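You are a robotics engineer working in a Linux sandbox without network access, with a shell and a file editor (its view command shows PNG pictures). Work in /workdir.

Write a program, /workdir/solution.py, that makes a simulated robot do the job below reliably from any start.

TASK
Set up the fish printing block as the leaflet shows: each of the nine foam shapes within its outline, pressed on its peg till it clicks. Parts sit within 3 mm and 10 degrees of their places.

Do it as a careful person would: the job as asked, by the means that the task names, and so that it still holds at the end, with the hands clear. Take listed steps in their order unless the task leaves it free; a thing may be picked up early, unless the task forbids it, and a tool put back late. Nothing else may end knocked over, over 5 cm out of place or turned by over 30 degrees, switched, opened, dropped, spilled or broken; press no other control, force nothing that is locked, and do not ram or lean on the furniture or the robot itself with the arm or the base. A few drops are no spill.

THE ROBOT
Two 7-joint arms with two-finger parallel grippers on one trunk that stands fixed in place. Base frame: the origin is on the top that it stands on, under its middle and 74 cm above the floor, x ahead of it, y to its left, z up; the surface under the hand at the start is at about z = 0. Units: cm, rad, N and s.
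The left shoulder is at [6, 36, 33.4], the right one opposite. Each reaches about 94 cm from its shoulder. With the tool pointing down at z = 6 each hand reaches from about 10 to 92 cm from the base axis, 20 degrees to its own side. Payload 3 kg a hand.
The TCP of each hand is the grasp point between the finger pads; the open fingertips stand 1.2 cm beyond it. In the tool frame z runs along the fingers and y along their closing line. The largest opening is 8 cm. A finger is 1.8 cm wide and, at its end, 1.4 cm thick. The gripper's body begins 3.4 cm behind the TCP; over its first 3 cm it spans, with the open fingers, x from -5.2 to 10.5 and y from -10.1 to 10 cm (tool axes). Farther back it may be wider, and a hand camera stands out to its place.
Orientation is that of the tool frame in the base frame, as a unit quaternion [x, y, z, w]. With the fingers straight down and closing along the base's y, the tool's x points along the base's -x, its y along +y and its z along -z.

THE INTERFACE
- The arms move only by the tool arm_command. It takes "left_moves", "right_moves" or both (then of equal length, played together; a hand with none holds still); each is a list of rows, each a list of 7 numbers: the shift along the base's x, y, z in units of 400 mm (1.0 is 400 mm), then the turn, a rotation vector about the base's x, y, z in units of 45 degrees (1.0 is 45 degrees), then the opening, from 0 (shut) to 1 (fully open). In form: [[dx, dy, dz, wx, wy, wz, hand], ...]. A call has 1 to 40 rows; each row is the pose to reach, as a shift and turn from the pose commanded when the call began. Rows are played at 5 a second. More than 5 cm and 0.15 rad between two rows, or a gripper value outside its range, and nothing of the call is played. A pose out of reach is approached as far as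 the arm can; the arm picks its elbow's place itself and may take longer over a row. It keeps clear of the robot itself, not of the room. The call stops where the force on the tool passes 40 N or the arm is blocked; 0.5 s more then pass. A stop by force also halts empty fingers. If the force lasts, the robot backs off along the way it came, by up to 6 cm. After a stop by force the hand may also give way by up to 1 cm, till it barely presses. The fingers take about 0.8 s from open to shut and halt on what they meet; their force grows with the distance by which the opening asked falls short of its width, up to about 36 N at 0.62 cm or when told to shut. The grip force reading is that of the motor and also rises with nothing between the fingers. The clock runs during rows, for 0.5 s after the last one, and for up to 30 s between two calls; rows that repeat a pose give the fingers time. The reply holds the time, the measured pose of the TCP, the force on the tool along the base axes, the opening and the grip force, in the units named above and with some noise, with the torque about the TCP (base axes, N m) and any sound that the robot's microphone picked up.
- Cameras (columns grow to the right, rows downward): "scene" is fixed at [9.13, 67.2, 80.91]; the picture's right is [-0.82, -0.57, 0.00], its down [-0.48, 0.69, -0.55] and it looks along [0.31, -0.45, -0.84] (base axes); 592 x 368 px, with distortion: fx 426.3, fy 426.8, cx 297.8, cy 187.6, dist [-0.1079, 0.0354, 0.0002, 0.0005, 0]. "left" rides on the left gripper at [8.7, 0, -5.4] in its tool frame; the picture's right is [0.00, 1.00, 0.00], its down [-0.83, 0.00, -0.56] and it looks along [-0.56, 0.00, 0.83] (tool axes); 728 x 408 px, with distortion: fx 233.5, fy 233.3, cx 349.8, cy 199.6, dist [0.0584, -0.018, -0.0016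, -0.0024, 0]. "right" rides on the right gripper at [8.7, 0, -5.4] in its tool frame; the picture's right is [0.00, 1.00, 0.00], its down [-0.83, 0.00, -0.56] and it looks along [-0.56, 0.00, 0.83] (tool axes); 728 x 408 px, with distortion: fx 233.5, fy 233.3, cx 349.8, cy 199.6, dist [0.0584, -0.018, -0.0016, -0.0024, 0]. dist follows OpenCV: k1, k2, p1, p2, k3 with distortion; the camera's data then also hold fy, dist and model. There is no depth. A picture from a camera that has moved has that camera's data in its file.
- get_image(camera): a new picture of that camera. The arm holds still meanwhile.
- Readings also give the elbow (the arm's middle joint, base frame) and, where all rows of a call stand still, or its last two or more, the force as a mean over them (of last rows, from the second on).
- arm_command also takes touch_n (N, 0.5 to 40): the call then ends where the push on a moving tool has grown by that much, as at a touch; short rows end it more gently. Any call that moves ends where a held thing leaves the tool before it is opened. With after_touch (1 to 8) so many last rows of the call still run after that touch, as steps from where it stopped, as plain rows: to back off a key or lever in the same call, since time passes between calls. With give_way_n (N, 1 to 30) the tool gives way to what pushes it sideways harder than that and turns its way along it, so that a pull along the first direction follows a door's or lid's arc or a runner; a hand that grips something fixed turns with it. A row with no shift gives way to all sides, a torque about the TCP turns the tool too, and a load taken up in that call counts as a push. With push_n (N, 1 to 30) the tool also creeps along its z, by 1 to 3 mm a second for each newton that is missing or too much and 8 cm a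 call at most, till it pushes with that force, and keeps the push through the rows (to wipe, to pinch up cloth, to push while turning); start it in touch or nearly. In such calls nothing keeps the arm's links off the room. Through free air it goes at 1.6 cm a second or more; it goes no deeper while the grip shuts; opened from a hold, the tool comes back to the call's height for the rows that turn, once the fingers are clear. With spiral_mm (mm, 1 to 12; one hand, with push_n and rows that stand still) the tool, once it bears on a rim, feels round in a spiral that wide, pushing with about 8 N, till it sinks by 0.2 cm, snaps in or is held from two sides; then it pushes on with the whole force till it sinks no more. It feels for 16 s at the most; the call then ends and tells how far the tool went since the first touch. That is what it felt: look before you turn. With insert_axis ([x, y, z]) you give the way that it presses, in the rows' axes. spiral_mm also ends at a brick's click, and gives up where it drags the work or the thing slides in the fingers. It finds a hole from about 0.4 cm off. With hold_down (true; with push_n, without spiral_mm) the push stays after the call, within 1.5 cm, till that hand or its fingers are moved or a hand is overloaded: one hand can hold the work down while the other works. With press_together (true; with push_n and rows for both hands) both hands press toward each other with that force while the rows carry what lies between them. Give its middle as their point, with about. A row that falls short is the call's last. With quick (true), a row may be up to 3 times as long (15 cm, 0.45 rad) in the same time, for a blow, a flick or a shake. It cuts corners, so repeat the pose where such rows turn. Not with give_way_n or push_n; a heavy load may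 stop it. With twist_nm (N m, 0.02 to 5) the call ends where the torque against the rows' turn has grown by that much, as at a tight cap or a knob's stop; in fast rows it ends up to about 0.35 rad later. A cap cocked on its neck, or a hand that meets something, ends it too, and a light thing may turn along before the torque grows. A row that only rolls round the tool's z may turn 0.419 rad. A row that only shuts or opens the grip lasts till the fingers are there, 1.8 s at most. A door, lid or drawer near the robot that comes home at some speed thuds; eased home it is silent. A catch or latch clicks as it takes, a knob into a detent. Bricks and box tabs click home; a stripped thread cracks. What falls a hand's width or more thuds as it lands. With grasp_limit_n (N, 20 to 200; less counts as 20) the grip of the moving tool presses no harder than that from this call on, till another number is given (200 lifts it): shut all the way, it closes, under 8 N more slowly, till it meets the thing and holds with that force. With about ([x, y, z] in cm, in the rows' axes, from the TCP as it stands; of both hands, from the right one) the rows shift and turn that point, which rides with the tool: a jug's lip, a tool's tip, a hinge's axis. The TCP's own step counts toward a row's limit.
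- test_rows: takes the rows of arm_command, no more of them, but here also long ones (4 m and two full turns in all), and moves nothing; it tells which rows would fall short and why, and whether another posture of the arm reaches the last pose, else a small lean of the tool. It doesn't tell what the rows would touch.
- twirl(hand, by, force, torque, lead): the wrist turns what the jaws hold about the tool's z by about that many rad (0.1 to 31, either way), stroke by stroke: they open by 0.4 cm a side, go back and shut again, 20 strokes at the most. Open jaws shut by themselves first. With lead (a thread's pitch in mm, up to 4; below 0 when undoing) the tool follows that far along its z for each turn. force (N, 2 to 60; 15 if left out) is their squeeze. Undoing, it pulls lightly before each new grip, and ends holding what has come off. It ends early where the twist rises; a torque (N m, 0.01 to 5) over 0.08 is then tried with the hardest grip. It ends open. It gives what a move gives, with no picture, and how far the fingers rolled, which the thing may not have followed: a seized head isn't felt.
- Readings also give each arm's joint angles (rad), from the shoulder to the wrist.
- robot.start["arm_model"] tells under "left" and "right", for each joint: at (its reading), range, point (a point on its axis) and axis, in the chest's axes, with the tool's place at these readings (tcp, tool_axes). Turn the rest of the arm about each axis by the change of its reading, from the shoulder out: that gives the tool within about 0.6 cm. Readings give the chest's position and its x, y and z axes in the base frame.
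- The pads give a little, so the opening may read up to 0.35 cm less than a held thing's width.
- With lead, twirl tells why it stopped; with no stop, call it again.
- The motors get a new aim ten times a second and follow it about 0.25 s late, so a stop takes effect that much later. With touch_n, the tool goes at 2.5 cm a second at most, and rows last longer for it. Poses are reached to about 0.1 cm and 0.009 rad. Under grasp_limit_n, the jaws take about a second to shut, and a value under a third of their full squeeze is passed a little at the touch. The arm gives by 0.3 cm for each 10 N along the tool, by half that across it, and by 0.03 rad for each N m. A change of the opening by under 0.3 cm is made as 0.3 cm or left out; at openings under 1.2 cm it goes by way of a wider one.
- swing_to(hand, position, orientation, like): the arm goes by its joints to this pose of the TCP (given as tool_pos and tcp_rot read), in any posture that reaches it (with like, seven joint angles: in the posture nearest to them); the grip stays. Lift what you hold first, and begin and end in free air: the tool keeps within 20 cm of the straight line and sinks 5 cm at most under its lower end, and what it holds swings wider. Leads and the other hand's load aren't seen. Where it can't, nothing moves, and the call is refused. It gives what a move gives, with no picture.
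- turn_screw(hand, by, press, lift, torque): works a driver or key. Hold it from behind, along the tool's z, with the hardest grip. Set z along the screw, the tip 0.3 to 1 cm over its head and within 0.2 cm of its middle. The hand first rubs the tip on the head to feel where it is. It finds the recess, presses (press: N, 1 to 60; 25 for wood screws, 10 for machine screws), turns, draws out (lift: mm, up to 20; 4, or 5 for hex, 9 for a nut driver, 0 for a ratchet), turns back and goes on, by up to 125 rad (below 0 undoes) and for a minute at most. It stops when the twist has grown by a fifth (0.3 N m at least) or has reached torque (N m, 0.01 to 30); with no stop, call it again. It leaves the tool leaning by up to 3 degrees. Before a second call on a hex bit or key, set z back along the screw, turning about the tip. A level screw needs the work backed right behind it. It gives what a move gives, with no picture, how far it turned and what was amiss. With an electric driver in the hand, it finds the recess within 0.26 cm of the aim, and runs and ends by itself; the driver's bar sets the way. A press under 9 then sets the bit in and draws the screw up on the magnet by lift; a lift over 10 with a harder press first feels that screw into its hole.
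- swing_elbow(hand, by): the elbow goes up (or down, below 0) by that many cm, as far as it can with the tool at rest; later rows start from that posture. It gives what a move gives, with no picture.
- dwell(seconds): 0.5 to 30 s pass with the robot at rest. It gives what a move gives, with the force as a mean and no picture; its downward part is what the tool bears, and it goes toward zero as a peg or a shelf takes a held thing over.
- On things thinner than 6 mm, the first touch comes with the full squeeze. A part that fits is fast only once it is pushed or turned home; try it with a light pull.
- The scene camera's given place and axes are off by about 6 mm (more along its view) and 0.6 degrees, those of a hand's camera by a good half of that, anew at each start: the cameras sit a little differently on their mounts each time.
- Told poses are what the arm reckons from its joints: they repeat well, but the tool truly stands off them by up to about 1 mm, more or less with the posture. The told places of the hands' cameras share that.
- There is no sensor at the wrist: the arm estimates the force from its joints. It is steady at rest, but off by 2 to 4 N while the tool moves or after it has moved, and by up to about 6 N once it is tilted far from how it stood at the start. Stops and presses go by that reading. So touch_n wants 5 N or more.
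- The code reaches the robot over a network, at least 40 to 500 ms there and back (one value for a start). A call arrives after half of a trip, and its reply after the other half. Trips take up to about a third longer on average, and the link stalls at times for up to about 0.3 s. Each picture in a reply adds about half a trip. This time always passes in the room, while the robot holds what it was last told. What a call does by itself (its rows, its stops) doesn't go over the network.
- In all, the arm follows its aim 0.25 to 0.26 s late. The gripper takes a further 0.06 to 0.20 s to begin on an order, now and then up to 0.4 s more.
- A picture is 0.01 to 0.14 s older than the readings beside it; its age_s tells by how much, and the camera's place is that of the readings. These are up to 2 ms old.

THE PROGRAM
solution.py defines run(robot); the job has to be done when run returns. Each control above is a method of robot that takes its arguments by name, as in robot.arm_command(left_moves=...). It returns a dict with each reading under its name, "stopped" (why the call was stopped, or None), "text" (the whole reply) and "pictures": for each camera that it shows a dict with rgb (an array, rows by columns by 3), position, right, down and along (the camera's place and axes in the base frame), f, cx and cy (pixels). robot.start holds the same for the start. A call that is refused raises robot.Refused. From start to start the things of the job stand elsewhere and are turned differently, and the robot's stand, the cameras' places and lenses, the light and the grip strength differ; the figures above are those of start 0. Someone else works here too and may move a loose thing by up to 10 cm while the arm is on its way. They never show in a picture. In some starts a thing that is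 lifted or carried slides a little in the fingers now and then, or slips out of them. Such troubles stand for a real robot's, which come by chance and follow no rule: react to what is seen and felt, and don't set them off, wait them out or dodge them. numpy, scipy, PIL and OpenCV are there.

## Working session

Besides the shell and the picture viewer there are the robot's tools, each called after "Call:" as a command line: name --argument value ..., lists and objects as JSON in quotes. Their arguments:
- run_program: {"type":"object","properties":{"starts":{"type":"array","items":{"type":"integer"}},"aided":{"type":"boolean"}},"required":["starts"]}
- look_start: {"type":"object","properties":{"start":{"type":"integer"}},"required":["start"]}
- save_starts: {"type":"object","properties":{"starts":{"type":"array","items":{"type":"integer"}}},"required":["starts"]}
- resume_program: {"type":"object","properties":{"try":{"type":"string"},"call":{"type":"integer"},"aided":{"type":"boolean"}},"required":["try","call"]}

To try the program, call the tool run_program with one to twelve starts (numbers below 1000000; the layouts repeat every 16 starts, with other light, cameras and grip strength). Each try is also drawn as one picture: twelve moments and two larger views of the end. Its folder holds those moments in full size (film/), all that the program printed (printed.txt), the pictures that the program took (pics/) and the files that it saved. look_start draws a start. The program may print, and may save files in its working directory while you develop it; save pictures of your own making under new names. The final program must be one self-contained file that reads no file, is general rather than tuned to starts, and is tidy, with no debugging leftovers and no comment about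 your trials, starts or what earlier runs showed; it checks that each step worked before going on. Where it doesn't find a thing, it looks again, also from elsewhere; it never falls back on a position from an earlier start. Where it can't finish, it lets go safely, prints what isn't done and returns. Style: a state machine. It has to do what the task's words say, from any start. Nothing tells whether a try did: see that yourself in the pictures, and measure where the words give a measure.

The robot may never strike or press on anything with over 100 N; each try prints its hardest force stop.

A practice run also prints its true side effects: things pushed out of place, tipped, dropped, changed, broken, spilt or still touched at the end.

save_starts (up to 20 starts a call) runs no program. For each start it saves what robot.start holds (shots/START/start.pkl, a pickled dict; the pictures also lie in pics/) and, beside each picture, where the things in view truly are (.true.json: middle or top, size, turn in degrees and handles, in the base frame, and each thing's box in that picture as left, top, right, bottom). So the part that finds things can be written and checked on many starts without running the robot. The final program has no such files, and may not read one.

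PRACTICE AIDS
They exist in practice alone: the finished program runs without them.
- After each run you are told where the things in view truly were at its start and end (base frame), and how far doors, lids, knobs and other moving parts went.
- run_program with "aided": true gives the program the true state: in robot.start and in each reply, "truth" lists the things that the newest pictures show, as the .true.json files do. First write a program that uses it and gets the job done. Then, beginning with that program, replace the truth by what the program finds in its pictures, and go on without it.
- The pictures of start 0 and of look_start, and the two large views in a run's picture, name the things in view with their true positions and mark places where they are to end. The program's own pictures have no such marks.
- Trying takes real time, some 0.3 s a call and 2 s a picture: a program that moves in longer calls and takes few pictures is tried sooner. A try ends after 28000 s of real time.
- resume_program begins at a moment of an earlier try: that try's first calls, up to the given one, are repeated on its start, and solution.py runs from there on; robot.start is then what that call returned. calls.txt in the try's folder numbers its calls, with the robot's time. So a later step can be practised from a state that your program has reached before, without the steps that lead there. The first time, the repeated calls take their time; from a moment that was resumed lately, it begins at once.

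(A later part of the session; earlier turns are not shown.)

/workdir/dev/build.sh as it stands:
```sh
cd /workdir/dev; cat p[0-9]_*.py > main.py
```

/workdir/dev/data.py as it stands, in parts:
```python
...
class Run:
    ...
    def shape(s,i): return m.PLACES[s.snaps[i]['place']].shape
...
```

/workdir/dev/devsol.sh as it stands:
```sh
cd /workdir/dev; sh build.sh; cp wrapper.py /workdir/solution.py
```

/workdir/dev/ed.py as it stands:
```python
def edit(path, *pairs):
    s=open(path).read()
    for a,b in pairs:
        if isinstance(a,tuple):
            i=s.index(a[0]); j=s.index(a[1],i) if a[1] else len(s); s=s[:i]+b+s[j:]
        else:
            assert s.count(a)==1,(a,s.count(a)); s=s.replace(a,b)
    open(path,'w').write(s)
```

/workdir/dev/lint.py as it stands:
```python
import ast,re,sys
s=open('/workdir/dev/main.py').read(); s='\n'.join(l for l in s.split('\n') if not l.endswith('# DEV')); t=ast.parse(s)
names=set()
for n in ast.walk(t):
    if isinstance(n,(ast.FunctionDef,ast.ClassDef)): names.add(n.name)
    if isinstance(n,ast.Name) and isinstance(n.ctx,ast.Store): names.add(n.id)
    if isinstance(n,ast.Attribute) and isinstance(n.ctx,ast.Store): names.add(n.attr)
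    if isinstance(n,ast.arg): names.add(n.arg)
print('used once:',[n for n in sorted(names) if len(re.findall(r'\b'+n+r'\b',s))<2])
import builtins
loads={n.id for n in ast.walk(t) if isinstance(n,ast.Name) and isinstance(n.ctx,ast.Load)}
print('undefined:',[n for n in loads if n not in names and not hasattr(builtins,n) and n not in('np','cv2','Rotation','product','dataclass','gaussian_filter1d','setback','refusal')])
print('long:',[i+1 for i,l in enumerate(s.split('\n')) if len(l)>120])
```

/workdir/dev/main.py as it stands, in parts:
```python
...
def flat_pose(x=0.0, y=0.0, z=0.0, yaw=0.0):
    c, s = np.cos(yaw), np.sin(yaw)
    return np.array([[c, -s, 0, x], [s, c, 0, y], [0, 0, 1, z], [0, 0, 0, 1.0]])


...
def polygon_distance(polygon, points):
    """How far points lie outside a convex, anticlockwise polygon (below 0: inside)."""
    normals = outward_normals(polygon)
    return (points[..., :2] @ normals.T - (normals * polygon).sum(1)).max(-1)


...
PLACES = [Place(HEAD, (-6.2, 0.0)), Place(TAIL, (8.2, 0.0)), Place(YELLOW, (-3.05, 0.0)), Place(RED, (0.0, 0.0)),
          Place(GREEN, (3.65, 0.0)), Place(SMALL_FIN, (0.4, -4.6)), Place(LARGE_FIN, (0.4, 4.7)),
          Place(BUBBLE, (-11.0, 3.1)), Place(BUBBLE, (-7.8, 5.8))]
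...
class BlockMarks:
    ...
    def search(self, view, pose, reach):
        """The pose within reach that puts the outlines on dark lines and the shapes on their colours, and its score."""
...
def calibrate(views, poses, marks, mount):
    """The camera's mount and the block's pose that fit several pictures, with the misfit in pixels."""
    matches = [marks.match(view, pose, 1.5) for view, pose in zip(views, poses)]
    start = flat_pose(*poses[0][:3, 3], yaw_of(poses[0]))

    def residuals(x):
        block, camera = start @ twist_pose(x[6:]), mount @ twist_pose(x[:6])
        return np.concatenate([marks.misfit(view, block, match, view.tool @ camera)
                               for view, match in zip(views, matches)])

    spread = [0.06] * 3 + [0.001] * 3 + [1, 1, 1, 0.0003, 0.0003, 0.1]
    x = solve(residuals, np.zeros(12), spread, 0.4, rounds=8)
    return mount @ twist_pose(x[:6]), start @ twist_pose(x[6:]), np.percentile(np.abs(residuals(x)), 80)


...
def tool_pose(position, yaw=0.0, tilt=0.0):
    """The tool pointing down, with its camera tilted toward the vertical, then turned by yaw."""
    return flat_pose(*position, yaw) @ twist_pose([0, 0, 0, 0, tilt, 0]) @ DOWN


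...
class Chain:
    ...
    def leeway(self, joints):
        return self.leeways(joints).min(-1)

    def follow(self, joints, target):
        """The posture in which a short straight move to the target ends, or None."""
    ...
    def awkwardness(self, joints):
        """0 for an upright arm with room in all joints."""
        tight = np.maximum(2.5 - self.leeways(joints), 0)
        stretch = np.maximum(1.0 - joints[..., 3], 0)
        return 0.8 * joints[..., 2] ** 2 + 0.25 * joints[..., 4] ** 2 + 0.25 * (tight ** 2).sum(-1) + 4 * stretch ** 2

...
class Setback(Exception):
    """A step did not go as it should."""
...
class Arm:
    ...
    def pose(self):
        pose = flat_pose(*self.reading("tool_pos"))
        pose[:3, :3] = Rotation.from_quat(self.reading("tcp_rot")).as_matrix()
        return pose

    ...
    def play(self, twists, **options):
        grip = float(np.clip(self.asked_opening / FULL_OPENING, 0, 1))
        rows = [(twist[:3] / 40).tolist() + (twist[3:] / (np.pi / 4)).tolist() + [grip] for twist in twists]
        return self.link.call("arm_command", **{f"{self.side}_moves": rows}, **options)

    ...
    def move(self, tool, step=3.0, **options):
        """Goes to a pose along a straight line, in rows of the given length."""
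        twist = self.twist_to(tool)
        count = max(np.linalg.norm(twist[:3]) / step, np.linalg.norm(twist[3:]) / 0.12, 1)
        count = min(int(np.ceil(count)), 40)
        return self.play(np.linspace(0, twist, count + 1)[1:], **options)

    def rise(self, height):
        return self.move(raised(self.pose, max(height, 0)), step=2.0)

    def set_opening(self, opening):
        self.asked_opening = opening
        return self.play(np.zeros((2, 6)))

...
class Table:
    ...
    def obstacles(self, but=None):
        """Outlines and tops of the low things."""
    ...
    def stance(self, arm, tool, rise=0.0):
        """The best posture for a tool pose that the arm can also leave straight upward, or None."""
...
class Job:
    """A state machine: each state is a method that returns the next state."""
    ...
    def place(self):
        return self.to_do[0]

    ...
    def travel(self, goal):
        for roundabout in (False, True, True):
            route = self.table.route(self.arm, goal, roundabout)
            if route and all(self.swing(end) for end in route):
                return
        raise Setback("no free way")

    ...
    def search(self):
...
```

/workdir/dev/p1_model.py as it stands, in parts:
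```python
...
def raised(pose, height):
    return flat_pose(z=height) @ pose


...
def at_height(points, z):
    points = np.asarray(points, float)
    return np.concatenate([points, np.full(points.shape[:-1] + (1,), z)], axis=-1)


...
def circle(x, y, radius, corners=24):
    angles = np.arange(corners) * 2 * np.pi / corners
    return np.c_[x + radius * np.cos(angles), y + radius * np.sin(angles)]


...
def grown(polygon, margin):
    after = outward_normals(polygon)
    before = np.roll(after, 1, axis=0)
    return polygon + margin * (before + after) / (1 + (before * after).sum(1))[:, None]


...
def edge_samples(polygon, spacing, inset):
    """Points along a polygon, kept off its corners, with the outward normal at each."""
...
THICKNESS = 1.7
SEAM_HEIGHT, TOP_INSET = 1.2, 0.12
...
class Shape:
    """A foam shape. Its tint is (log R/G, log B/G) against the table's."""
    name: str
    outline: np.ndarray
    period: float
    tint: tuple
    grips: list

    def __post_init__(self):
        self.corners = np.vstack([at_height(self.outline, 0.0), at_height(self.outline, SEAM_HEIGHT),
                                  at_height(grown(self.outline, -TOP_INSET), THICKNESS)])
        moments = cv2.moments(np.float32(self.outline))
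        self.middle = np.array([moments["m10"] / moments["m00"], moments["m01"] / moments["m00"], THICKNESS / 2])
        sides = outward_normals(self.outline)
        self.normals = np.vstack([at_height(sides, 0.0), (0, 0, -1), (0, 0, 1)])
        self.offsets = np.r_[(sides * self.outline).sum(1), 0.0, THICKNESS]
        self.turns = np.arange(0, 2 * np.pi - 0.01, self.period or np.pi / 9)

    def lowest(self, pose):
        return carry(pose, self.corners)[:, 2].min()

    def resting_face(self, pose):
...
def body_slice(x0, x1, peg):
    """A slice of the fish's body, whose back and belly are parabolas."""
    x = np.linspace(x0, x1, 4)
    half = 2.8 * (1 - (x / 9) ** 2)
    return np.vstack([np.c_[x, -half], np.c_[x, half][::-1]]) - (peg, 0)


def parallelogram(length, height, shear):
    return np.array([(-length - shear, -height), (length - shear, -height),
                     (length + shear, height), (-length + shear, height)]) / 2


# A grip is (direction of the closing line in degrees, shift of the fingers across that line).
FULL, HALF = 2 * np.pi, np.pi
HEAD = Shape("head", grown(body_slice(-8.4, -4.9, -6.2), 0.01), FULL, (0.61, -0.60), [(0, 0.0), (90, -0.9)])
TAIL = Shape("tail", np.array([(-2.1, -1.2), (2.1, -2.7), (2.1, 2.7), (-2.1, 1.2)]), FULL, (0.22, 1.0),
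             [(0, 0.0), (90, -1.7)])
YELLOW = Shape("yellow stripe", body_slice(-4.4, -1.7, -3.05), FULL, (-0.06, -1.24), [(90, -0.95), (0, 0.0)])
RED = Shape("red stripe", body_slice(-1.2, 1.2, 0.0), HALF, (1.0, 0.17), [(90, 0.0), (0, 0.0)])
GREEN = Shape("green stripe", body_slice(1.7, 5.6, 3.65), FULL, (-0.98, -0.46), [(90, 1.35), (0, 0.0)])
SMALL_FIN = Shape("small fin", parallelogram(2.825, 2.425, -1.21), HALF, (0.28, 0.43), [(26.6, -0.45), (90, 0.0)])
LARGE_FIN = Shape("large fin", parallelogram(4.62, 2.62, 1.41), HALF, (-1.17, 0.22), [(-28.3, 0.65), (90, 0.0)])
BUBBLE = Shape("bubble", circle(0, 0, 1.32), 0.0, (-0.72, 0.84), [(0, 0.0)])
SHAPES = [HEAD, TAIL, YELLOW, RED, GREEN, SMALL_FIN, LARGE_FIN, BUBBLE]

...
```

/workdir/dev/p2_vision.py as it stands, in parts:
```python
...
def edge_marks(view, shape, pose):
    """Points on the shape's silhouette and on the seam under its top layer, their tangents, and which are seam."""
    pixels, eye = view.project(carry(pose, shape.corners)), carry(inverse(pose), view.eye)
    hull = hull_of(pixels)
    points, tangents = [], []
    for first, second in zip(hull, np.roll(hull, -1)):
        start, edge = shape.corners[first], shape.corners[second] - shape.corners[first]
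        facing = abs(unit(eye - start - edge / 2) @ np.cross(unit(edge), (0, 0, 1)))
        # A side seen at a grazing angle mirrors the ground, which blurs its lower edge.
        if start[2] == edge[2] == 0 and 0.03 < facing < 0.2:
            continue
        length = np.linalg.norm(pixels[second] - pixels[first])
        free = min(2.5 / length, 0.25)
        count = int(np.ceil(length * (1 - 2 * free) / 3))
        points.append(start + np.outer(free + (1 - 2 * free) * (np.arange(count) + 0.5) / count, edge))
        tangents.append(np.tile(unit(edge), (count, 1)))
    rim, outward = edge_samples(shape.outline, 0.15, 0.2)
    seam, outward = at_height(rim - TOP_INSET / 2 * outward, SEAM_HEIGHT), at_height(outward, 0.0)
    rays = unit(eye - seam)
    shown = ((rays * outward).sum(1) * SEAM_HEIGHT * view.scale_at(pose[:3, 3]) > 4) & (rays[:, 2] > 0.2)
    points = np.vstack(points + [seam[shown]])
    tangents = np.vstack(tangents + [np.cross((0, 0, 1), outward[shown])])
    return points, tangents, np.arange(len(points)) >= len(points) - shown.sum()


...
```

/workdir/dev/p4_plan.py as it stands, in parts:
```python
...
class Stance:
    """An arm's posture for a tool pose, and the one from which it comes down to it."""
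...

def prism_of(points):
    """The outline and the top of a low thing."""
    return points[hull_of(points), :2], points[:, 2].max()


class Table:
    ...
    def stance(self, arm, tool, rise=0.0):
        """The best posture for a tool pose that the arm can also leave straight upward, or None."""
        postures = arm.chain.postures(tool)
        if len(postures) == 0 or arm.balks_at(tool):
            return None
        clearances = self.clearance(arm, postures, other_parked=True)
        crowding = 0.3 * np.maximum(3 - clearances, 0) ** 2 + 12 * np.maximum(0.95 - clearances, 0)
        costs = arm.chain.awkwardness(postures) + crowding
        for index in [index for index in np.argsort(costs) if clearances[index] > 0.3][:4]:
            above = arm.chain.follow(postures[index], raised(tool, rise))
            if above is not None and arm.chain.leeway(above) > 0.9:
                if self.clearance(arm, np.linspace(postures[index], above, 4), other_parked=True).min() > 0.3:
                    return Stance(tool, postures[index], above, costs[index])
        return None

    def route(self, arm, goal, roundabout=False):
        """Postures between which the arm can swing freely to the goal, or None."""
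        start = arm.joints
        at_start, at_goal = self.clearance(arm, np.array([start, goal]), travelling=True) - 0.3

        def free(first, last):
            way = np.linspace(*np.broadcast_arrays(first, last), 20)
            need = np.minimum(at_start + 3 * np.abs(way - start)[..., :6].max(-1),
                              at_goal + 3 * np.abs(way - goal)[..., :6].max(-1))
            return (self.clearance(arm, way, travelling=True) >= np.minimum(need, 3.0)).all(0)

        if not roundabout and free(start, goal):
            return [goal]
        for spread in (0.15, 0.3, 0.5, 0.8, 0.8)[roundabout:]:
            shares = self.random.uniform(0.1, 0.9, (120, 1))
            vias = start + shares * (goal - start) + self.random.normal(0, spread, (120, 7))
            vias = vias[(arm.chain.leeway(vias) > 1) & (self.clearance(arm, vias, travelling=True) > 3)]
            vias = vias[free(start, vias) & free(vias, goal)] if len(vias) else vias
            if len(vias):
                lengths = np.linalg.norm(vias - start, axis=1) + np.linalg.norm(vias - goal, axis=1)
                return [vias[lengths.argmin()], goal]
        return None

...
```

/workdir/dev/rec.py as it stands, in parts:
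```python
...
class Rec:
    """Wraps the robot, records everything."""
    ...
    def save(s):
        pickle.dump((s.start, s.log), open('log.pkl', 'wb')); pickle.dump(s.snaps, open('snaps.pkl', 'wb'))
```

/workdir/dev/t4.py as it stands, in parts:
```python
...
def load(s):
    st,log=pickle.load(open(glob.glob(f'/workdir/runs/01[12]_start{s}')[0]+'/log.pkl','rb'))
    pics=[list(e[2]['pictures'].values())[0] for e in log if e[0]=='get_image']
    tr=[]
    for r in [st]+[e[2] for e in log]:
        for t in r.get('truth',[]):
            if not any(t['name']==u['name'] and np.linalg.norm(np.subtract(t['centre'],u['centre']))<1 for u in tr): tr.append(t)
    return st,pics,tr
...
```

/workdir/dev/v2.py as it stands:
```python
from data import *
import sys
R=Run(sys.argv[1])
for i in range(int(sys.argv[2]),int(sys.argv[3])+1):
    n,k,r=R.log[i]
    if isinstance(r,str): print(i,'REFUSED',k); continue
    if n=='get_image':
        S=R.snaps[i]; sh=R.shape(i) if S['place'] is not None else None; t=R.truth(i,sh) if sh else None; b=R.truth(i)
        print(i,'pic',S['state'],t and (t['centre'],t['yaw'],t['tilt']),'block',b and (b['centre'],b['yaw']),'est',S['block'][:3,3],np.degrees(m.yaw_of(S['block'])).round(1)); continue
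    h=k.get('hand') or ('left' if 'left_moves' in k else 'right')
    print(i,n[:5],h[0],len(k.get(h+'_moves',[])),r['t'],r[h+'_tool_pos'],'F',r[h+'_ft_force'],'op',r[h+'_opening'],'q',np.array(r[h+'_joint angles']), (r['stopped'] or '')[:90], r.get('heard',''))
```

```bash
cd /workdir/dev; cat > /tmp/e.py <<'EOF'
from ed import edit
edit('p1_model.py',
(("# A grip is (direction","SHAPES = ["),'''# A grip is (direction of the closing line in degrees, shift of the fingers across that line).
FULL, HALF = 2 * np.pi, np.pi
HEAD = Shape("head", body_slice(-8.4, -4.9, -6.2), FULL, (0.61, -0.60), [(0, 0.0), (90, -0.9)], 0.015)
TAIL = Shape("tail", np.array([(-2.1, -1.2), (2.1, -2.7), (2.1, 2.7), (-2.1, 1.2)]), FULL, (0.22, 1.0),
             [(0, 0.0), (90, -1.7)])
YELLOW = Shape("yellow stripe", body_slice(-4.4, -1.7, -3.05), FULL, (-0.06, -1.24), [(90, -0.95), (0, 0.0)])
RED = Shape("red stripe", body_slice(-1.2, 1.2, 0.0), HALF, (1.0, 0.17), [(90, 0.0), (0, 0.0)])
GREEN = Shape("green stripe", body_slice(1.7, 5.6, 3.65), FULL, (-0.98, -0.46), [(90, 1.35), (0, 0.0)], 0.005)
SMALL_FIN = Shape("small fin", parallelogram(2.8, 2.4, -1.2), HALF, (0.28, 0.43), [(26.6, -0.45), (90, 0.0)], 0.012)
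LARGE_FIN = Shape("large fin", parallelogram(4.6, 2.6, 1.4), HALF, (-1.17, 0.22), [(-28.3, 0.65), (90, 0.0)], 0.008)
BUBBLE = Shape("bubble", circle(0, 0, 1.3), 0.0, (-0.72, 0.84), [(0, 0.0)], 0.022)
'''),
('''    """A foam shape. Its tint is (log R/G, log B/G) against the table's."""''','''    """A foam shape. Its tint is (log R/G, log B/G) against the table's; its sides show a swell beyond its outline."""'''),
("""    grips: list

    def __post_init__(self):
        self.corners = np.vstack([at_height(self.outline, 0.0), at_height(self.outline, SEAM_HEIGHT),
                                  at_height(grown(self.outline, -TOP_INSET), THICKNESS)])
""","""    grips: list
    swell: float = 0.0

    def __post_init__(self):
        self.shown = grown(self.outline, self.swell)
        self.corners = np.vstack([at_height(self.shown, 0.0), at_height(self.shown, SEAM_HEIGHT),
                                  at_height(grown(self.shown, -TOP_INSET), THICKNESS)])
"""))
edit('p2_vision.py',("rim, outward = edge_samples(shape.outline, 0.15, 0.2)","rim, outward = edge_samples(shape.shown, 0.15, 0.2)"))
EOF
PYTHONPATH=. python /tmp/e.py; sh build.sh; python ba2.py; python v2.py 019_start36 147 153 | cut -c1-150;  grep -A62 "324.0 s  Setback" ../runs/019_start37/notes.txt | cut -c1-170 | grep -v "   pic"
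```

```text
head           24 held [-0.003 -0.043  0.009] [0.042 0.119 0.082] peg [-0.003  0.003  0.007] [0.042 0.048 0.042] rel [ 0.001 -0.047  0.001] [0.059 0.11  0.061]
tail           26 held [-0.012  0.004 -0.003] [0.04  0.045 0.077] peg [-0.007 -0.017  0.003] [0.045 0.044 0.062] rel [-0.005  0.021 -0.006] [0.054 0.044 0.042]
yellow stripe  21 held [-0.007  0.018 -0.017] [0.045 0.044 0.041] peg [-0.002  0.016 -0.004] [0.038 0.036 0.043] rel [-0.005  0.002 -0.014] [0.061 0.045 0.037]
red stripe     21 held [-0.025  0.004 -0.006] [0.056 0.041 0.056] peg [ 0.001 -0.005 -0.004] [0.047 0.031 0.041] rel [-0.026  0.01  -0.002] [0.048 0.034 0.029]
green stripe   21 held [-0.004  0.03  -0.021] [0.033 0.05  0.067] peg [-0.006  0.026 -0.006] [0.04  0.046 0.051] rel [ 0.001  0.004 -0.014] [0.042 0.056 0.039]
small fin      28 held [-0.016  0.025 -0.008] [0.042 0.058 0.062] peg [-0.014  0.027  0.034] [0.044 0.044 0.044] rel [-0.003 -0.001 -0.042] [0.05  0.043 0.039]
large fin      22 held [ 0.004  0.007 -0.016] [0.044 0.042 0.045] peg [0.006 0.006 0.017] [0.043 0.041 0.034] rel [-0.003  0.001 -0.033] [0.033 0.039 0.028]
bubble         74 held [-0.022  0.015 -0.014] [0.043 0.046 0.06 ] peg [-0.012  0.011  0.025] [0.047 0.038 0.055] rel [-0.01   0.004 -0.039] [0.051 0.042 0.05 ]
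147 pic approach ([49.1, -40.6, 0.9], -48.0, 0) block ([26.0, -2.1, 1.7], -121.0) est [25.99 -2.18  2.68] -121.4
148 arm_c r 3 203.8 [48.94, -40.55, 4.77] F [2.0, -4.2, 0.3] op 4.76 q [ 0.59  0.39 -0.57  2.55  0.71  0.33 -1.35]  
149 arm_c r 4 205.7 [48.96, -40.59, 1.74] F [0.6, -2.4, -0.5] op 4.76 q [ 0.51  0.49 -0.46  2.51  0.86  0.28 -1.47]  
150 arm_c r 2 207.1 [48.96, -40.6, 1.73] F [0.6, -2.5, -0.5] op 0.0 q [ 0.51  0.49 -0.46  2.51  0.86  0.28 -1.47]  
151 arm_c r 7 209.1 [48.94, -40.6, 14.53] F [-0.2, -1.4, -1.5] op 0.0 q [ 0.92  0.02 -1.02  2.63  0.04  0.5  -0.87]  
152 arm_c r 2 210.9 [48.95, -40.61, 14.52] F [-0.1, -1.3, -1.4] op 7.98 q [ 0.92  0.02 -1.02  2.63  0.04  0.5  -0.87]  
153 pic recover ([42.9, -43.4, 0.9], -50.0, 0) block ([26.0, -2.1, 1.7], -121.0) est [25.99 -2.18  2.68] -121.4
 324.0 s  Setback in carry: stopped in row 13 (right hand): the held thing left the tool; the commanded pose is now the measured one
 324.0 s  recover
 327.5 s  locate
 335.2 s  block found [ 0.03  0.06 -0.02]
 335.2 s  calibrate
 335.2 s  choose
 335.2 s  examine
 350.9 s  examined: views 4 share 0.89 at [ 44.92 -15.72   1.31] tilt 90 low -0.00
 350.9 s  choose
 350.9 s  large fin: right aside True at [ 44.1 -15.9   1.4] grip 10.3 leans 0.35 -0.90
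 350.9 s  approach
 354.0 s  lying: sure True share 1.00 socket 0.00
 354.0 s  grasp
 359.9 s  carry
   230 arm_c r t 361.1 [44.7, -15.48, 7.16] F [-0.9, 0.0, -0.4] op 0.0 17.1 {'stopped in row 3 (right hand)': 'the held thing left the tool; the commanded pose is now the
 361.1 s  Setback in carry: stopped in row 3 (right hand): the held thing left the tool; the commanded pose is now the measured one
 361.1 s  recover
 364.5 s  locate
 375.0 s  block found [ 0.03  0.   -0.02]
 375.0 s  calibrate
 375.0 s  choose
 375.0 s  examine
 392.2 s  examined: views 4 share 0.89 at [ 44.69 -16.11   1.31] tilt 88 low -0.02
 392.2 s  choose
 392.2 s  large fin: right aside True at [ 43.8 -16.1   1.4] grip 11.1 leans -0.60 0.35
 392.2 s  approach
 399.4 s  lying: sure True share 0.74 socket 0.00
 399.4 s  grasp
 405.6 s  carry
 407.4 s  no glide
 414.6 s  set_down
 419.4 s  let_go
 422.5 s  choose
 422.5 s  large fin: right aside False at [ 40.4 -15.    0.1] grip 0.0 leans -0.00 -0.00
 422.5 s  approach
 431.2 s  lying: sure True share 0.84 socket 0.00
 431.2 s  choose
 431.2 s  large fin: right aside False at [ 40.8 -14.8   0.1] grip 0.0 leans -0.00 -0.00
 431.2 s  approach
 433.4 s  lying: sure True share 0.91 socket 0.00
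 433.4 s  grasp
 438.8 s  carry
 444.7 s  align
 444.7 s  held: share 0.95 [ 0.02 -0.   -0.03] [ 0.3 -0.1 -0.4]
```

```bash
cd /workdir/dev; timeout 500 python u10.py 2>&1 | grep 019_ | cut -c1-170 | awk '/REF/ || NR<16'; grep -B6 -A12 "no free way" ../runs/019_start36/notes.txt | cut -c1-130 | head -50
```

```text
REF 019_start36 33 l [ 27. -29.  12.] [ 0.89  0.73  0.43  1.64 -0.38  0.85 -1.79] [(16, 6, 0.5), (18, 6, 7.0), (16, 5, 7.1)] 
ok  019_start40 240 l [ 31. -30.  12.] [ 1.14  0.74  0.09  1.55 -0.08  0.86 -2.76] [(16, 6, 0.5), (14, 6, 5.7), (16, 5, 6.4)] 0.01
REF 019_start36 47 l [ 27. -29.  12.] [ 0.89  0.73  0.42  1.64 -0.37  0.85  1.35] [(16, 6, 0.7), (34, 2, 6.2), (34, 3, 6.5)] 
ok  019_start37 151 r [30. 31. 12.] [ 1.05  0.77  0.21  1.51 -0.19  0.88  0.48] [(16, 6, 0.7), (14, 6, 6.2), (16, 5, 6.6)] 0.0
REF 019_start38 234 l [ 25. -26.  12.] [ 1.09  0.58  0.19  1.84 -0.15  0.74 -2.66] [(16, 6, 0.7), (22, 2, 5.1), (32, 3, 5.2)] 
ok  019_start34 61 r [26. 32. 12.] [ 0.62  0.99  0.89  1.5  -0.84  1.06 -1.  ] [(16, 6, 0.8), (18, 6, 5.8), (19, 6, 6.0)] 0.02
ok  019_start35 236 l [ 30. -39.  12.] [ 0.84  1.32  0.99  0.85 -0.99  1.33 -2.82] [(16, 6, 0.8), (16, 5, 4.6), (14, 6, 4.8)] 0.06
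ok  019_start36 182 r [18. 21. 12.] [ 1.37  0.43  0.    2.09 -0.    0.62 -0.73] [(18, 6, 0.8), (19, 6, 1.2), (16, 6, 3.1)] 0.01
ok  019_start38 263 l [ 27. -34.  12.] [ 0.6   1.18  1.06  1.32 -1.03  1.22 -2.29] [(16, 6, 0.8), (22, 2, 6.2), (32, 3, 6.4)] 0.04
ok  019_start39 88 r [27. 28. 12.] [ 0.89  0.71  0.42  1.68 -0.37  0.83  0.75] [(16, 6, 0.9), (24, 2, 6.6), (32, 3, 6.8)] 0.01
REF 019_start43 113 r [27. 25. 12.] [ 1.17  0.58  0.08  1.83 -0.06  0.74 -2.18] [(16, 6, 0.9), (18, 6, 7.2), (19, 6, 7.4)] 
ok  019_start45 169 r [25. 25. 12.] [ 1.1   0.56  0.18  1.87 -0.15  0.72 -0.22] [(16, 6, 0.9), (18, 6, 5.1), (19, 6, 5.3)] 0.02
ok  019_start34 255 l [ 30. -27.  12.] [ 1.21  0.64  0.    1.72 -0.    0.78 -2.46] [(16, 6, 1.0), (14, 6, 6.9), (16, 5, 7.5)] 0.02
ok  019_start44 215 l [ 32. -34.  12.] [ 1.14  0.88  0.1   1.3  -0.1   0.97  1.43] [(16, 6, 1.0), (14, 6, 4.3), (16, 5, 5.7)] 0.01
ok  019_start36 309 l [ 24. -36.  12.] [ 0.64  1.09  0.88  1.39 -0.53  0.9  -1.14] [(16, 6, 1.1), (16, 5, 6.8), (36, 3, 7.8)] 0.02
REF 019_start38 59 l [15. 26. 12.] [ 0.11 -0.15  0.43  2.98  0.3   1.2   0.03] [(34, 45, 3.5), (37, 43, 4.2), (37, 44, 4.3)] 
  42.7 s  choose
  42.7 s  head: left aside False at [ 27.3 -28.9   0.1] grip 0.0 leans -0.00 -0.00
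  42.7 s  approach
   REFUSED swing_to it found no way there; nothing moved
   REFUSED swing_to it found no way there; nothing moved
   REFUSED swing_to it found no way there; nothing moved
  55.0 s  Setback in approach: no free way
  55.0 s  recover
   pic 40
  57.0 s  locate
   pic 43
   pic 46
  66.7 s  block found [-0.01  0.    0.03]
  66.7 s  calibrate
  66.7 s  choose
  66.7 s  head: left aside False at [ 27.5 -28.7   0. ] grip 0.0 leans -0.00 -0.00
  66.7 s  approach
   REFUSED swing_to it found no way there; nothing moved
   REFUSED swing_to it found no way there; nothing moved
   REFUSED swing_to it found no way there; nothing moved
  70.6 s  Setback in approach: no free way
  70.6 s  recover
   pic 54
  72.5 s  locate
   pic 57
   pic 60
  81.7 s  block found [ 0.02  0.04 -0.01]
  81.7 s  calibrate
  81.7 s  choose
  81.7 s  head: left aside False at [ 27.5 -28.7   0. ] grip 0.5 leans -0.00 -0.00
  81.7 s  approach
   pic 63
  89.3 s  lying: sure True share 0.88 socket 0.00
```

```bash
cd /workdir/dev; cat > /tmp/e.py <<'EOF'
from ed import edit
edit('p4_plan.py',
(("        clearances = self.clearance(arm, postures, other_parked=True)\n","    def route("),
'''        clearances = self.clearance(arm, postures, other_parked=True)
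        postures, clearances = postures[clearances > 0.3], clearances[clearances > 0.3]
        costs = arm.chain.awkwardness(postures) + crowding(clearances)
        best = None
        for index in np.argsort(costs)[:8]:
            if best and best.cost < costs[index] + 0.5:
                break
            joints = postures[index]
            above = arm.chain.follow(joints, raised(tool, rise))
            if above is not None and arm.chain.leeway(above) > 0.9:
                clearance = self.clearance(arm, np.linspace(joints, above, 4), other_parked=True).min()
                cost = arm.chain.awkwardness(joints) + crowding(clearance)
                if clearance > 0.3 and (best is None or cost < best.cost):
                    best = Stance(tool, joints, above, cost)
        return best

'''),
('''def prism_of(points):''','''def crowding(clearance):
    """The cost of coming that near to something."""
    return 0.2 * np.maximum(3 - clearance, 0) ** 2 + 10 * np.maximum(0.95 - clearance, 0)


def prism_of(points):'''))
EOF
PYTHONPATH=. python /tmp/e.py; sh build.sh; (timeout 560 python t8.py 16 17 18 19 20 21 22 23 > /tmp/a.txt 2>&1 & timeout 560 python t8.py 24 25 26 27 28 29 30 31 > /tmp/b.txt 2>&1; wait); cat /tmp/a.txt /tmp/b.txt | cut -c1-170 | grep -v "c 0.[0-9] 0.[0-9] 0.[0-9]" | sed 's/lean//; s/-0.0 -0.0//'
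```

```text
--- 16 [26.  5.] 9
   tail tail [26. 45.] left aside c 0.0 0.0 2.9 1.9s  -0.6 -0.6 [1, 1, 1] glide 14 [44. 15.]
   red stripe red stripe [ 18. -22.] left aside c 0.8 0.0 1.2 1.1s  -0.3 -0.3 [1, 1, 1] glide 8 [ 41. -27.]
   small fin small fin [30. 39.] right aside c 0.3 0.0 1.4 0.7s  0.3 0.3 [1, 1, 1] glide 8 [41. 27.]
   bubble bubble [ 28. -20.] left  c 0.0 1.2 0.0 1.2s   [1, 2, 2] glide None [17.  6.]
   7.5s
--- 17 [23.  0.] 9
   tail tail [18. 29.] right aside c 1.1 0.0 2.7 1.8s  0.3 0.3 [1, 2, 2] glide 17 [38. 15.]
   yellow stripe yellow stripe [46. 11.] right aside c 0.3 0.2 1.7 0.5s  -0.3 -0.3 [2, 1, 1] glide 6 [38. 15.]
   small fin small fin [16. 20.] right  c 3.5 0.4 0.0 1.3s   [1, 1, 1] glide 20 [28.  1.]
   large fin large fin [ 27. -37.] left aside c 1.1 0.2 1.7 0.9s  -0.3 -0.3 [2, 2, 2] glide 9 [ 41. -27.]
   7.6s
--- 18 [38.  1.] 9
   tail tail [26. 32.] right aside c 0.7 0.5 1.4 1.4s  0.3 0.3 [1, 1, 1] glide 21 [38. 21.]
   5.4s
--- 19 [37.  1.] 9
   bubble bubble [ 30. -39.] left aside c 0.3 0.0 1.2 3.2s  -0.3 -0.3 [1, 1, 1] glide 6 [ 41. -27.]
   6.2s
--- 20 [26. -2.] 9
   green stripe green stripe [17. 22.] right aside c 0.7 0.1 2.8 1.8s  -0.3 -0.3 [1, 2, 1] glide 8 [38. 21.]
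   small fin small fin [30. 33.] right  c 1.0 0.7 0.0 0.1s   [1, 2, 1] glide None [21. -0.]
   bubble bubble [ 24. -36.] left aside c 1.4 0.1 1.4 2.3s  0.3 0.3 [1, 2, 2] glide 7 [ 41. -27.]
   7.4s
--- 21 [25. 10.] 9
   head head [ 49. -20.] left aside c 0.1 0.1 1.6 0.6s   [1, 1, 1] glide 6 [41. -6.]
   bubble bubble [ 22. -17.] left  c 0.0 1.4 0.0 1.5s   [1, 2, 2] glide None [15.  6.]
   bubble bubble [ 51. -28.] left aside c 1.5 0.1 1.4 2.2s  0.3 0.3 [2, 1, 1] glide 4 [ 41. -27.]
   5.9s
--- 22 [31. -2.] 9
   tail tail [14. 26.] right aside c 1.2 0.1 2.7 2.4s  0.3 0.3 [1, 2, 2] glide 9 [41. 27.]
   green stripe green stripe [47.  4.] right aside c 0.4 0.0 1.6 0.6s   [1, 1, 2] glide 8 [44. 27.]
   bubble bubble [10. -9.] left  c 1.3 0.7 0.0 1.5s   [1, 1, 1] glide 11 [33.  9.]
   bubble bubble [ 27. -34.] left aside c 0.6 0.0 1.2 2.5s  -0.3 -0.3 [1, 1, 1] glide 9 [ 38. -24.]
   9.4s
--- 23 [25.  2.] 9
   bubble bubble [ 60. -19.] right aside c 0.8 0.1 1.4 1.7s  0.3 0.3 [1, 2, 1] glide None [ 44. -18.]
   4.3s
--- 24 [34. -7.] 9
   head head [ 52. -29.] right  c 1.6 0.7 0.5 0.1s   [1, 1, 1] glide None [35. -2.]
   red stripe red stripe [ 41. -40.] right aside c 0.0 0.1 1.2 0.6s  -0.3 -0.3 [1, 1, 1] glide 4 [ 41. -30.]
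   4.3s
--- 25 [ 26. -13.] 9
   bubble bubble [ 29. -38.] left aside c 0.3 0.0 1.2 6.6s  -0.3 -0.3 [1, 1, 1] glide None [35.  3.]
   bubble bubble [ 28. -46.] right aside c 0.4 0.0 1.4 3.0s  0.3 0.3 [1, 1, 1] glide 19 [35.  3.]
   12.8s
--- 26 [34. -6.] 9
   yellow stripe yellow stripe [19. 25.] right aside c 1.1 0.1 1.2 1.0s  -0.3 -0.3 [1, 2, 1] glide 23 [35. 15.]
   red stripe red stripe [ 34. -47.] right  c 1.9 0.5 0.0 0.1s   [2, 2, 1] glide None [34. -6.]
   green stripe green stripe [33. 39.] right aside c 0.5 0.0 1.2 0.5s  -0.3 -0.3 [2, 1, 1] glide 7 [38. 21.]
   small fin small fin [11. -7.] left aside c 1.1 0.1 1.9 1.3s  0.3 0.3 [1, 1, 1] glide 12 [35. 15.]
   bubble bubble [ 11. -20.] left aside c 0.7 0.2 1.2 2.0s  -0.3 -0.3 [1, 1, 1] glide 15 [38. 12.]
   8.1s
--- 27 [ 36. -15.] 9
   head head [ 51. -13.] left aside c 0.7 0.9 1.6 0.9s   [2, 1, 1] glide None [38. 18.]
   4.5s
--- 28 [30. -4.] 9
   yellow stripe yellow stripe [56. 21.] left  c 3.0 0.1 0.0 0.0s   [1, 1, 1] glide 13 [31. -6.]
   large fin large fin [ 24. -29.] left  c 1.3 0.2 0.0 0.1s   [1, 2, 1] glide None [26. -8.]
   bubble bubble [ 54. -14.] left aside c 0.7 0.0 2.7 3.0s   [1, 1, 1] glide 6 [ 41. -27.]
   6.4s
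--- 29 [27.  4.] 9
   red stripe red stripe [ 46. -12.] left aside c 0.8 0.0 2.4 0.8s   [2, 1, 1] glide 4 [38. -9.]
   small fin small fin [38. 46.] left  c 1.1 1.0 0.0 0.1s   [2, 2, 1] glide 16 [22.  6.]
   4.1s
--- 30 [40. 10.] 9
   small fin small fin [16. 19.] right aside c 0.6 0.0 1.2 1.2s  -0.3 -0.3 [1, 2, 1] glide None [41. 27.]
   4.3s
--- 31 [22. -9.] 9
   yellow stripe yellow stripe [28. 16.] left  c 1.9 0.1 0.0 0.0s   [2, 2, 1] glide None [ 21. -11.]
   red stripe red stripe [ 34. -42.] right  c 1.9 1.2 0.0 0.1s   [2, 1, 2] glide 24 [22. -9.]
   large fin large fin [ 27. -35.] left aside c 0.6 0.1 1.4 0.7s  0.3 0.3 [1, 2, 1] glide 17 [ 38. -27.]
   2.9s
```

```bash
cd /workdir/dev; cat > inject.py <<'EOF'
import numpy as np, json, os, time
import main as m
def install(robot):
    path='/workdir/dev/scenario.json'
    if not os.path.exists(path): return
    kinds=json.load(open(path)); job=robot.job
    seed=int(np.asarray(robot.start['pictures']['left']['rgb'],np.int64).sum()%100000); rng=np.random.default_rng(seed)
    when={int(k):str(rng.choice(kinds['kinds'])) for k in rng.choice(kinds.get('places',list(range(9))),kinds['n'],replace=False)}
    def drop(kind):
        a=job.arm; a.set_opening(8.0); a.play(np.zeros((3,6))); a.set_opening(0.0)
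        print('INJECT',kind,job.place.shape.name,a.pose[:3,3].round())
        raise m.Setback('injected drop')
    def hook(name,kw):
        if not job.to_do or not all(a.calibrated for a in job.arms): return
        k=m.PLACES.index(job.place); kind=when.get(k); st=job.state_name; a=job.arm; T=job.table
        if kind=='block' and st=='align':
            del when[k]
            a.move(m.flat_pose(*rng.uniform(-3.5,3.5,2),rng.uniform(0,2))@a.pose); drop(kind)
        if kind=='peg' and st=='align':
            del when[k]
            a.move(m.flat_pose(*rng.uniform(-.8,.8,2),0)@a.pose); drop(kind)
        if kind in('side','flip','high') and st=='carry' and job.held is not None and a.pose[2,3]>4.5:
            del when[k]
            for _ in range(200):
                spot=(rng.uniform(20,50),rng.uniform(-40,40),rng.uniform(12,17) if kind!='high' else rng.uniform(15,30))
                if kind!='high' and min(m.polygon_distance(p,np.array(spot)) for p,_ in T.obstacles())<3: continue
                lean={'side':1.4,'flip':1.95,'high':rng.uniform(0,.7)}[kind]*rng.choice([-1,1])
                s=T.stance(a,m.tool_pose(spot,rng.uniform(-3.2,3.2),lean))
                if s and s.cost<4 and T.clearance(a,s.joints,travelling=True)>1: break
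            a.rise(m.SWING_HEIGHT-a.pose[2,3]); job.travel(s.joints)
            a.set_opening(8.0); a.play(np.zeros((3,6))); a.set_opening(0.0)
            print('INJECT',kind,job.place.shape.name,a.pose[:3,3].round())
            a.rise(12); job.travel(a.rest); raise m.Setback('injected drop')
    robot.hook=hook
    choose=job.choose
    def choose2():
        if job.to_do and when.get(m.PLACES.index(job.place))=='belief':
            del when[m.PLACES.index(job.place)]; d=rng.uniform(2,10); t=rng.uniform(0,6.3)
            job.table.block=m.flat_pose(d*np.cos(t),d*np.sin(t))@job.table.block@m.flat_pose(yaw=rng.uniform(-.3,.3)); print('INJECT belief',job.place.shape.name,round(d,1))
        return choose()
    choose2.__name__='choose'; job.choose=choose2
EOF
echo '{"kinds":["block","block","peg","side","flip","high","belief"],"n":3}' > scenario.json
cat > wrapper.py <<'EOF'
import sys, io, contextlib, re; sys.path.insert(0, '/workdir/dev')
import main
from rec import Rec
import inject
def run(robot):
    robot=Rec(robot,False); out=io.StringIO()
    try:
        with contextlib.redirect_stdout(out):
            robot.job=main.Job(robot); inject.install(robot); robot.job.run()
    finally:
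        robot.save(); open('notes.txt','w').write(out.getvalue())
        L=[re.sub(r'\s+',' ',l).replace('Setback in ','')[:85] for l in out.getvalue().split('\n') if re.search('Setback|REFUSED|The |All nine|Not done|INJECT',l) and 'injected' not in l]
        print('\n'.join(L if len(L)<11 else L[:6]+[f'.. {len(L)} lines']+L[-3:]))
EOF
sh devsol.sh; python lint.py
```

```text
used once: []
undefined: []
long: []
```

Call:
run_program --starts '[41,50,51,52,53,54]' --aided true

```text
start 41: the program ran to its end; ended at 1600 s after 894 calls; force stops 2, the hardest at 41 N; side effects: none; picture: runs/020_start41/film.png
truly, at the start (base frame, cm): printing block middle [26.4, -13.1, 1.7], turned -13.0 degrees; fish head middle [48.8, -6.5, 0.9], turned -48.0 degrees; yellow stripe middle [40.0, 15.8, 0.9], turned -145.0 degrees; red stripe middle [25.5, -28.9, 0.9], turned 51.0 degrees; green stripe middle [32.8, 6.4, 0.9], turned -153.0 degrees; fish tail middle [17.6, 18.9, 0.9], turned -71.0 degrees; large fin middle [46.0, -35.6, 0.9], turned 145.0 degrees; small fin middle [49.9, 12.6, 0.9], turned 103.0 degrees; bubble middle [28.8, -37.6, 0.9], turned -80.0 degrees; bubble middle [28.0, -45.7, 0.9], turned 172.0 degrees; printing block leaflet middle [66.4, -15.2, 13.3], turned -93.0 degrees
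truly, at the end (base frame, cm): printing block middle [26.4, -13.1, 1.7], turned -13.0 degrees; fish head middle [19.9, -11.6, 3.5], turned -13.0 degrees; yellow stripe middle [37.1, 20.5, 0.9], turned 44.0 degrees; red stripe middle [26.4, -13.1, 3.5], turned 169.0 degrees; green stripe middle [30.0, -14.0, 3.5], turned -13.0 degrees; fish tail middle [34.4, -15.0, 3.5], turned -14.0 degrees; large fin middle [27.9, -8.7, 3.5], turned 168.0 degrees; small fin middle [25.7, -17.7, 3.5], turned 166.0 degrees; bubble middle [16.4, -7.6, 3.5], turned -104.0 degrees; bubble middle [20.1, -5.7, 3.5], turned -160.0 degrees
INJECT block yellow stripe [ 25. -16. 8.]
Setback BUG Traceback (most recent call last):
 218.1 s examine: cannot reshape array of size 0 into shape (0,newaxis,2)
Setback BUG Traceback (most recent call last):
 245.9 s examine: cannot reshape array of size 0 into shape (0,newaxis,2)
Setback BUG Traceback (most recent call last):
.. 20 lines
1278.8 s The yellow stripe is left out.
1592.6 s The yellow stripe is left out.
1600.1 s Not done: yellow stripe

start 50: the program ran to its end; ended at 1162 s after 705 calls; force stops 0; side effects: none; picture: runs/020_start50/film.png
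truly, at the start (base frame, cm): printing block middle [38.1, 1.3, 1.7], turned -86.0 degrees; fish head middle [13.6, -13.1, 0.9], turned 134.0 degrees; yellow stripe middle [43.6, 26.0, 0.9], turned 52.0 degrees; red stripe middle [30.1, -19.9, 0.9], turned -128.0 degrees; green stripe middle [18.2, 0.5, 0.9], turned -174.0 degrees; fish tail middle [26.0, 31.8, 0.9], turned -116.0 degrees; large fin middle [45.5, -25.3, 0.9], turned -11.0 degrees; small fin middle [51.0, 35.2, 0.9], turned -49.0 degrees; bubble middle [24.5, -0.7, 0.9], turned -102.0 degrees; bubble middle [30.0, -26.5, 0.9], turned 25.0 degrees; printing block leaflet middle [66.6, 5.8, 13.3], turned -94.0 degrees
truly, at the end (base frame, cm): printing block middle [38.2, 1.3, 1.7], turned -86.0 degrees; fish head middle [41.0, 27.0, 0.9], turned -180.0 degrees; yellow stripe middle [38.0, 4.3, 3.5], turned -88.0 degrees; red stripe middle [38.2, 1.3, 3.5], turned -87.0 degrees; green stripe middle [38.4, -2.3, 3.5], turned -86.0 degrees; fish tail middle [38.7, -6.9, 3.5], turned -86.0 degrees; large fin middle [42.9, 1.2, 3.5], turned 94.0 degrees; small fin middle [33.6, 0.6, 3.5], turned 93.0 degrees; bubble middle [43.4, 9.5, 3.5], turned -47.0 degrees; bubble middle [40.5, 12.5, 3.5], turned -81.0 degrees
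INJECT high head [47. 38. 21.]
Setback BUG Traceback (most recent call last):
 116.3 s examine: cannot reshape array of size 0 into shape (0,newaxis,2)
Setback BUG Traceback (most recent call last):
 153.6 s examine: cannot reshape array of size 0 into shape (0,newaxis,2)
Setback BUG Traceback (most recent call last):
.. 27 lines
 851.8 s The head is left out.
1156.0 s The head is left out.
1162.2 s Not done: head

start 51: the program ran to its end; ended at 1732 s after 1225 calls; force stops 11, the hardest at 40 N; side effects: none; picture: runs/020_start51/film.png
truly, at the start (base frame, cm): printing block middle [36.9, 0.6, 1.7], turned -97.0 degrees; fish head middle [39.4, -20.8, 0.9], turned -73.0 degrees; yellow stripe middle [39.2, 24.8, 0.9], turned 22.0 degrees; red stripe middle [20.9, -21.1, 0.9], turned -84.0 degrees; green stripe middle [20.2, -9.8, 0.9], turned -121.0 degrees; fish tail middle [20.8, 10.8, 0.9], turned 5.0 degrees; large fin middle [19.9, -0.8, 0.9], turned 22.0 degrees; small fin middle [47.7, 37.2, 0.9], turned -118.0 degrees; bubble middle [50.0, -18.9, 0.9], turned -151.0 degrees; bubble middle [30.1, -39.2, 0.9], turned 13.0 degrees; printing block leaflet middle [65.9, -10.2, 13.3], turned -92.0 degrees
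truly, at the end (base frame, cm): printing block middle [37.0, 0.7, 1.7], turned -97.0 degrees; fish head middle [37.8, 7.3, 3.5], turned -97.0 degrees; yellow stripe middle [37.4, 3.7, 3.5], turned -98.0 degrees; red stripe middle [37.0, 0.7, 3.5], turned -97.0 degrees; green stripe middle [31.5, -3.6, 3.5], turned -65.0 degrees; fish tail middle [36.0, -7.5, 3.5], turned -97.0 degrees; large fin middle [41.6, -0.3, 3.5], turned -97.0 degrees; small fin middle [18.8, 3.6, 1.2], turned 179.0 degrees; bubble middle [41.4, 11.2, 3.5], turned -127.0 degrees; bubble middle [43.7, 7.8, 3.5], turned -94.0 degrees
INJECT block green stripe [36. -2. 9.]
Setback BUG Traceback (most recent call last):
 237.0 s examine: cannot reshape array of size 0 into shape (0,newaxis,2)
Setback BUG Traceback (most recent call last):
 262.4 s examine: cannot reshape array of size 0 into shape (0,newaxis,2)
Setback BUG Traceback (most recent call last):
.. 72 lines
1694.7 s grasp: the fingers shut to 0.0 cm, not 3.3
1722.7 s The small fin is left out.
1732.0 s Not done: green stripe, small fin

start 52: the program ran to its end; ended at 856 s after 456 calls; force stops 1, the hardest at 40 N; side effects: none; picture: runs/020_start52/film.png
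truly, at the start (base frame, cm): printing block middle [26.0, -2.1, 1.7], turned -121.0 degrees; fish head middle [27.5, -29.2, 0.9], turned 83.0 degrees; yellow stripe middle [48.3, 18.4, 0.9], turned -164.0 degrees; red stripe middle [49.1, -40.6, 0.9], turned -48.0 degrees; green stripe middle [17.2, 22.2, 0.9], turned -150.0 degrees; fish tail middle [62.2, 22.7, 0.9], turned 100.0 degrees; large fin middle [34.3, -35.0, 0.9], turned -78.0 degrees; small fin middle [30.3, 32.7, 0.9], turned 135.0 degrees; bubble middle [23.7, -36.5, 0.9], turned -97.0 degrees; bubble middle [49.0, -16.6, 0.9], turned 48.0 degrees; printing block leaflet middle [66.4, -11.4, 13.3], turned -91.0 degrees
truly, at the end (base frame, cm): printing block middle [26.0, -2.2, 1.7], turned -121.0 degrees; fish head middle [29.4, 3.5, 3.5], turned -120.0 degrees; yellow stripe middle [27.6, 0.4, 3.5], turned -122.0 degrees; red stripe middle [26.0, -2.2, 3.5], turned 59.0 degrees; green stripe middle [24.1, -5.3, 3.5], turned -122.0 degrees; fish tail middle [21.8, -9.2, 3.5], turned -122.0 degrees; large fin middle [29.8, -5.0, 3.5], turned 58.0 degrees; small fin middle [21.9, -0.1, 3.5], turned 59.0 degrees; bubble middle [35.0, 1.5, 3.5], turned -113.0 degrees; bubble middle [34.4, 5.6, 3.5], turned 46.0 degrees
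Setback BUG Traceback (most recent call last):
 191.0 s examine: cannot reshape array of size 0 into shape (0,newaxis,2)
Setback BUG Traceback (most recent call last):
 248.8 s examine: cannot reshape array of size 0 into shape (0,newaxis,2)
INJECT side yellow stripe [40. 28. 12.]
INJECT belief large fin 3.5
 640.8 s The block is no longer where it was.
Setback BUG Traceback (most recent call last):
 731.2 s carry: 'NoneType' object has no attribute 'joints'
 855.6 s All nine shapes are pressed home.

start 53: the program ran to its end; ended at 763 s after 409 calls; force stops 1, the hardest at 40 N; side effects: none; picture: runs/020_start53/film.png
truly, at the start (base frame, cm): printing block middle [25.4, 9.5, 1.7], turned 35.0 degrees; fish head middle [49.1, -19.2, 0.9], turned -47.0 degrees; yellow stripe middle [46.4, 30.5, 0.9], turned -140.0 degrees; red stripe middle [37.6, -19.5, 0.9], turned 164.0 degrees; green stripe middle [29.6, 29.8, 0.9], turned -132.0 degrees; fish tail middle [46.7, 14.1, 0.9], turned -90.0 degrees; large fin middle [41.5, -33.2, 0.9], turned 41.0 degrees; small fin middle [38.6, 29.2, 0.9], turned -7.0 degrees; bubble middle [22.0, -17.3, 0.9], turned 146.0 degrees; bubble middle [51.0, -27.5, 0.9], turned 46.0 degrees; printing block leaflet middle [66.7, -5.3, 13.3], turned -95.0 degrees
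truly, at the end (base frame, cm): printing block middle [25.4, 9.5, 1.7], turned 34.0 degrees; fish head middle [19.9, 5.8, 3.5], turned 34.0 degrees; yellow stripe middle [22.9, 7.8, 3.5], turned 35.0 degrees; red stripe middle [25.4, 9.5, 3.5], turned -145.0 degrees; green stripe middle [28.4, 11.6, 3.5], turned 35.0 degrees; fish tail middle [32.2, 14.2, 3.5], turned 35.0 degrees; large fin middle [23.1, 13.6, 3.5], turned -146.0 degrees; small fin middle [28.3, 6.0, 3.5], turned -145.0 degrees; bubble middle [14.6, 5.9, 3.5], turned 21.0 degrees; bubble middle [15.7, 9.9, 3.5], turned -155.0 degrees
INJECT flip small fin [ 50. -32. 17.]
 395.9 s carry: stopped in row 2 (right hand): the force on the tool passed its limit
INJECT belief bubble 4.1
 566.9 s The block is no longer where it was.
INJECT belief bubble 9.8
 692.5 s carry: stopped in row 3 (left hand): the held thing left the tool; the comma
 762.4 s All nine shapes are pressed home.

start 54: the program ran to its end; ended at 1525 s after 843 calls; force stops 1, the hardest at 40 N; side effects: none; picture: runs/020_start54/film.png
truly, at the start (base frame, cm): printing block middle [31.3, -2.5, 1.7], turned -81.0 degrees; fish head middle [35.6, -21.2, 0.9], turned -1.0 degrees; yellow stripe middle [35.4, 16.6, 0.9], turned 60.0 degrees; red stripe middle [47.9, -5.0, 0.9], turned 93.0 degrees; green stripe middle [47.0, 3.8, 0.9], turned -138.0 degrees; fish tail middle [14.5, 26.5, 0.9], turned -103.0 degrees; large fin middle [25.0, -25.1, 0.9], turned -110.0 degrees; small fin middle [30.7, 27.1, 0.9], turned 130.0 degrees; bubble middle [9.8, -9.1, 0.9], turned -42.0 degrees; bubble middle [27.3, -34.2, 0.9], turned -5.0 degrees; printing block leaflet middle [62.8, -8.0, 13.3], turned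 -92.0 degrees
truly, at the end (base frame, cm): printing block middle [31.3, -2.5, 1.7], turned -81.0 degrees; fish head middle [30.2, 4.1, 3.5], turned -81.0 degrees; yellow stripe middle [37.3, 21.7, 0.9], turned -45.0 degrees; red stripe middle [31.3, -2.5, 3.5], turned 101.0 degrees; green stripe middle [31.9, -6.1, 3.5], turned -81.0 degrees; fish tail middle [32.6, -10.6, 3.5], turned -81.0 degrees; large fin middle [36.0, -2.1, 3.5], turned -81.0 degrees; small fin middle [26.8, -3.6, 3.5], turned 100.0 degrees; bubble middle [32.6, 8.9, 3.5], turned 20.0 degrees; bubble middle [35.8, 6.1, 3.5], turned 36.0 degrees
Setback BUG Traceback (most recent call last):
 75.3 s carry: 'NoneType' object has no attribute 'joints'
 REFUSED swing_to it found no way there; nothing moved
 REFUSED swing_to it found no way there; nothing moved
 REFUSED swing_to it found no way there; nothing moved
 131.0 s approach: no free way
.. 28 lines
1197.1 s The yellow stripe is left out.
1515.8 s The yellow stripe is left out.
1524.5 s Not done: yellow stripe
```

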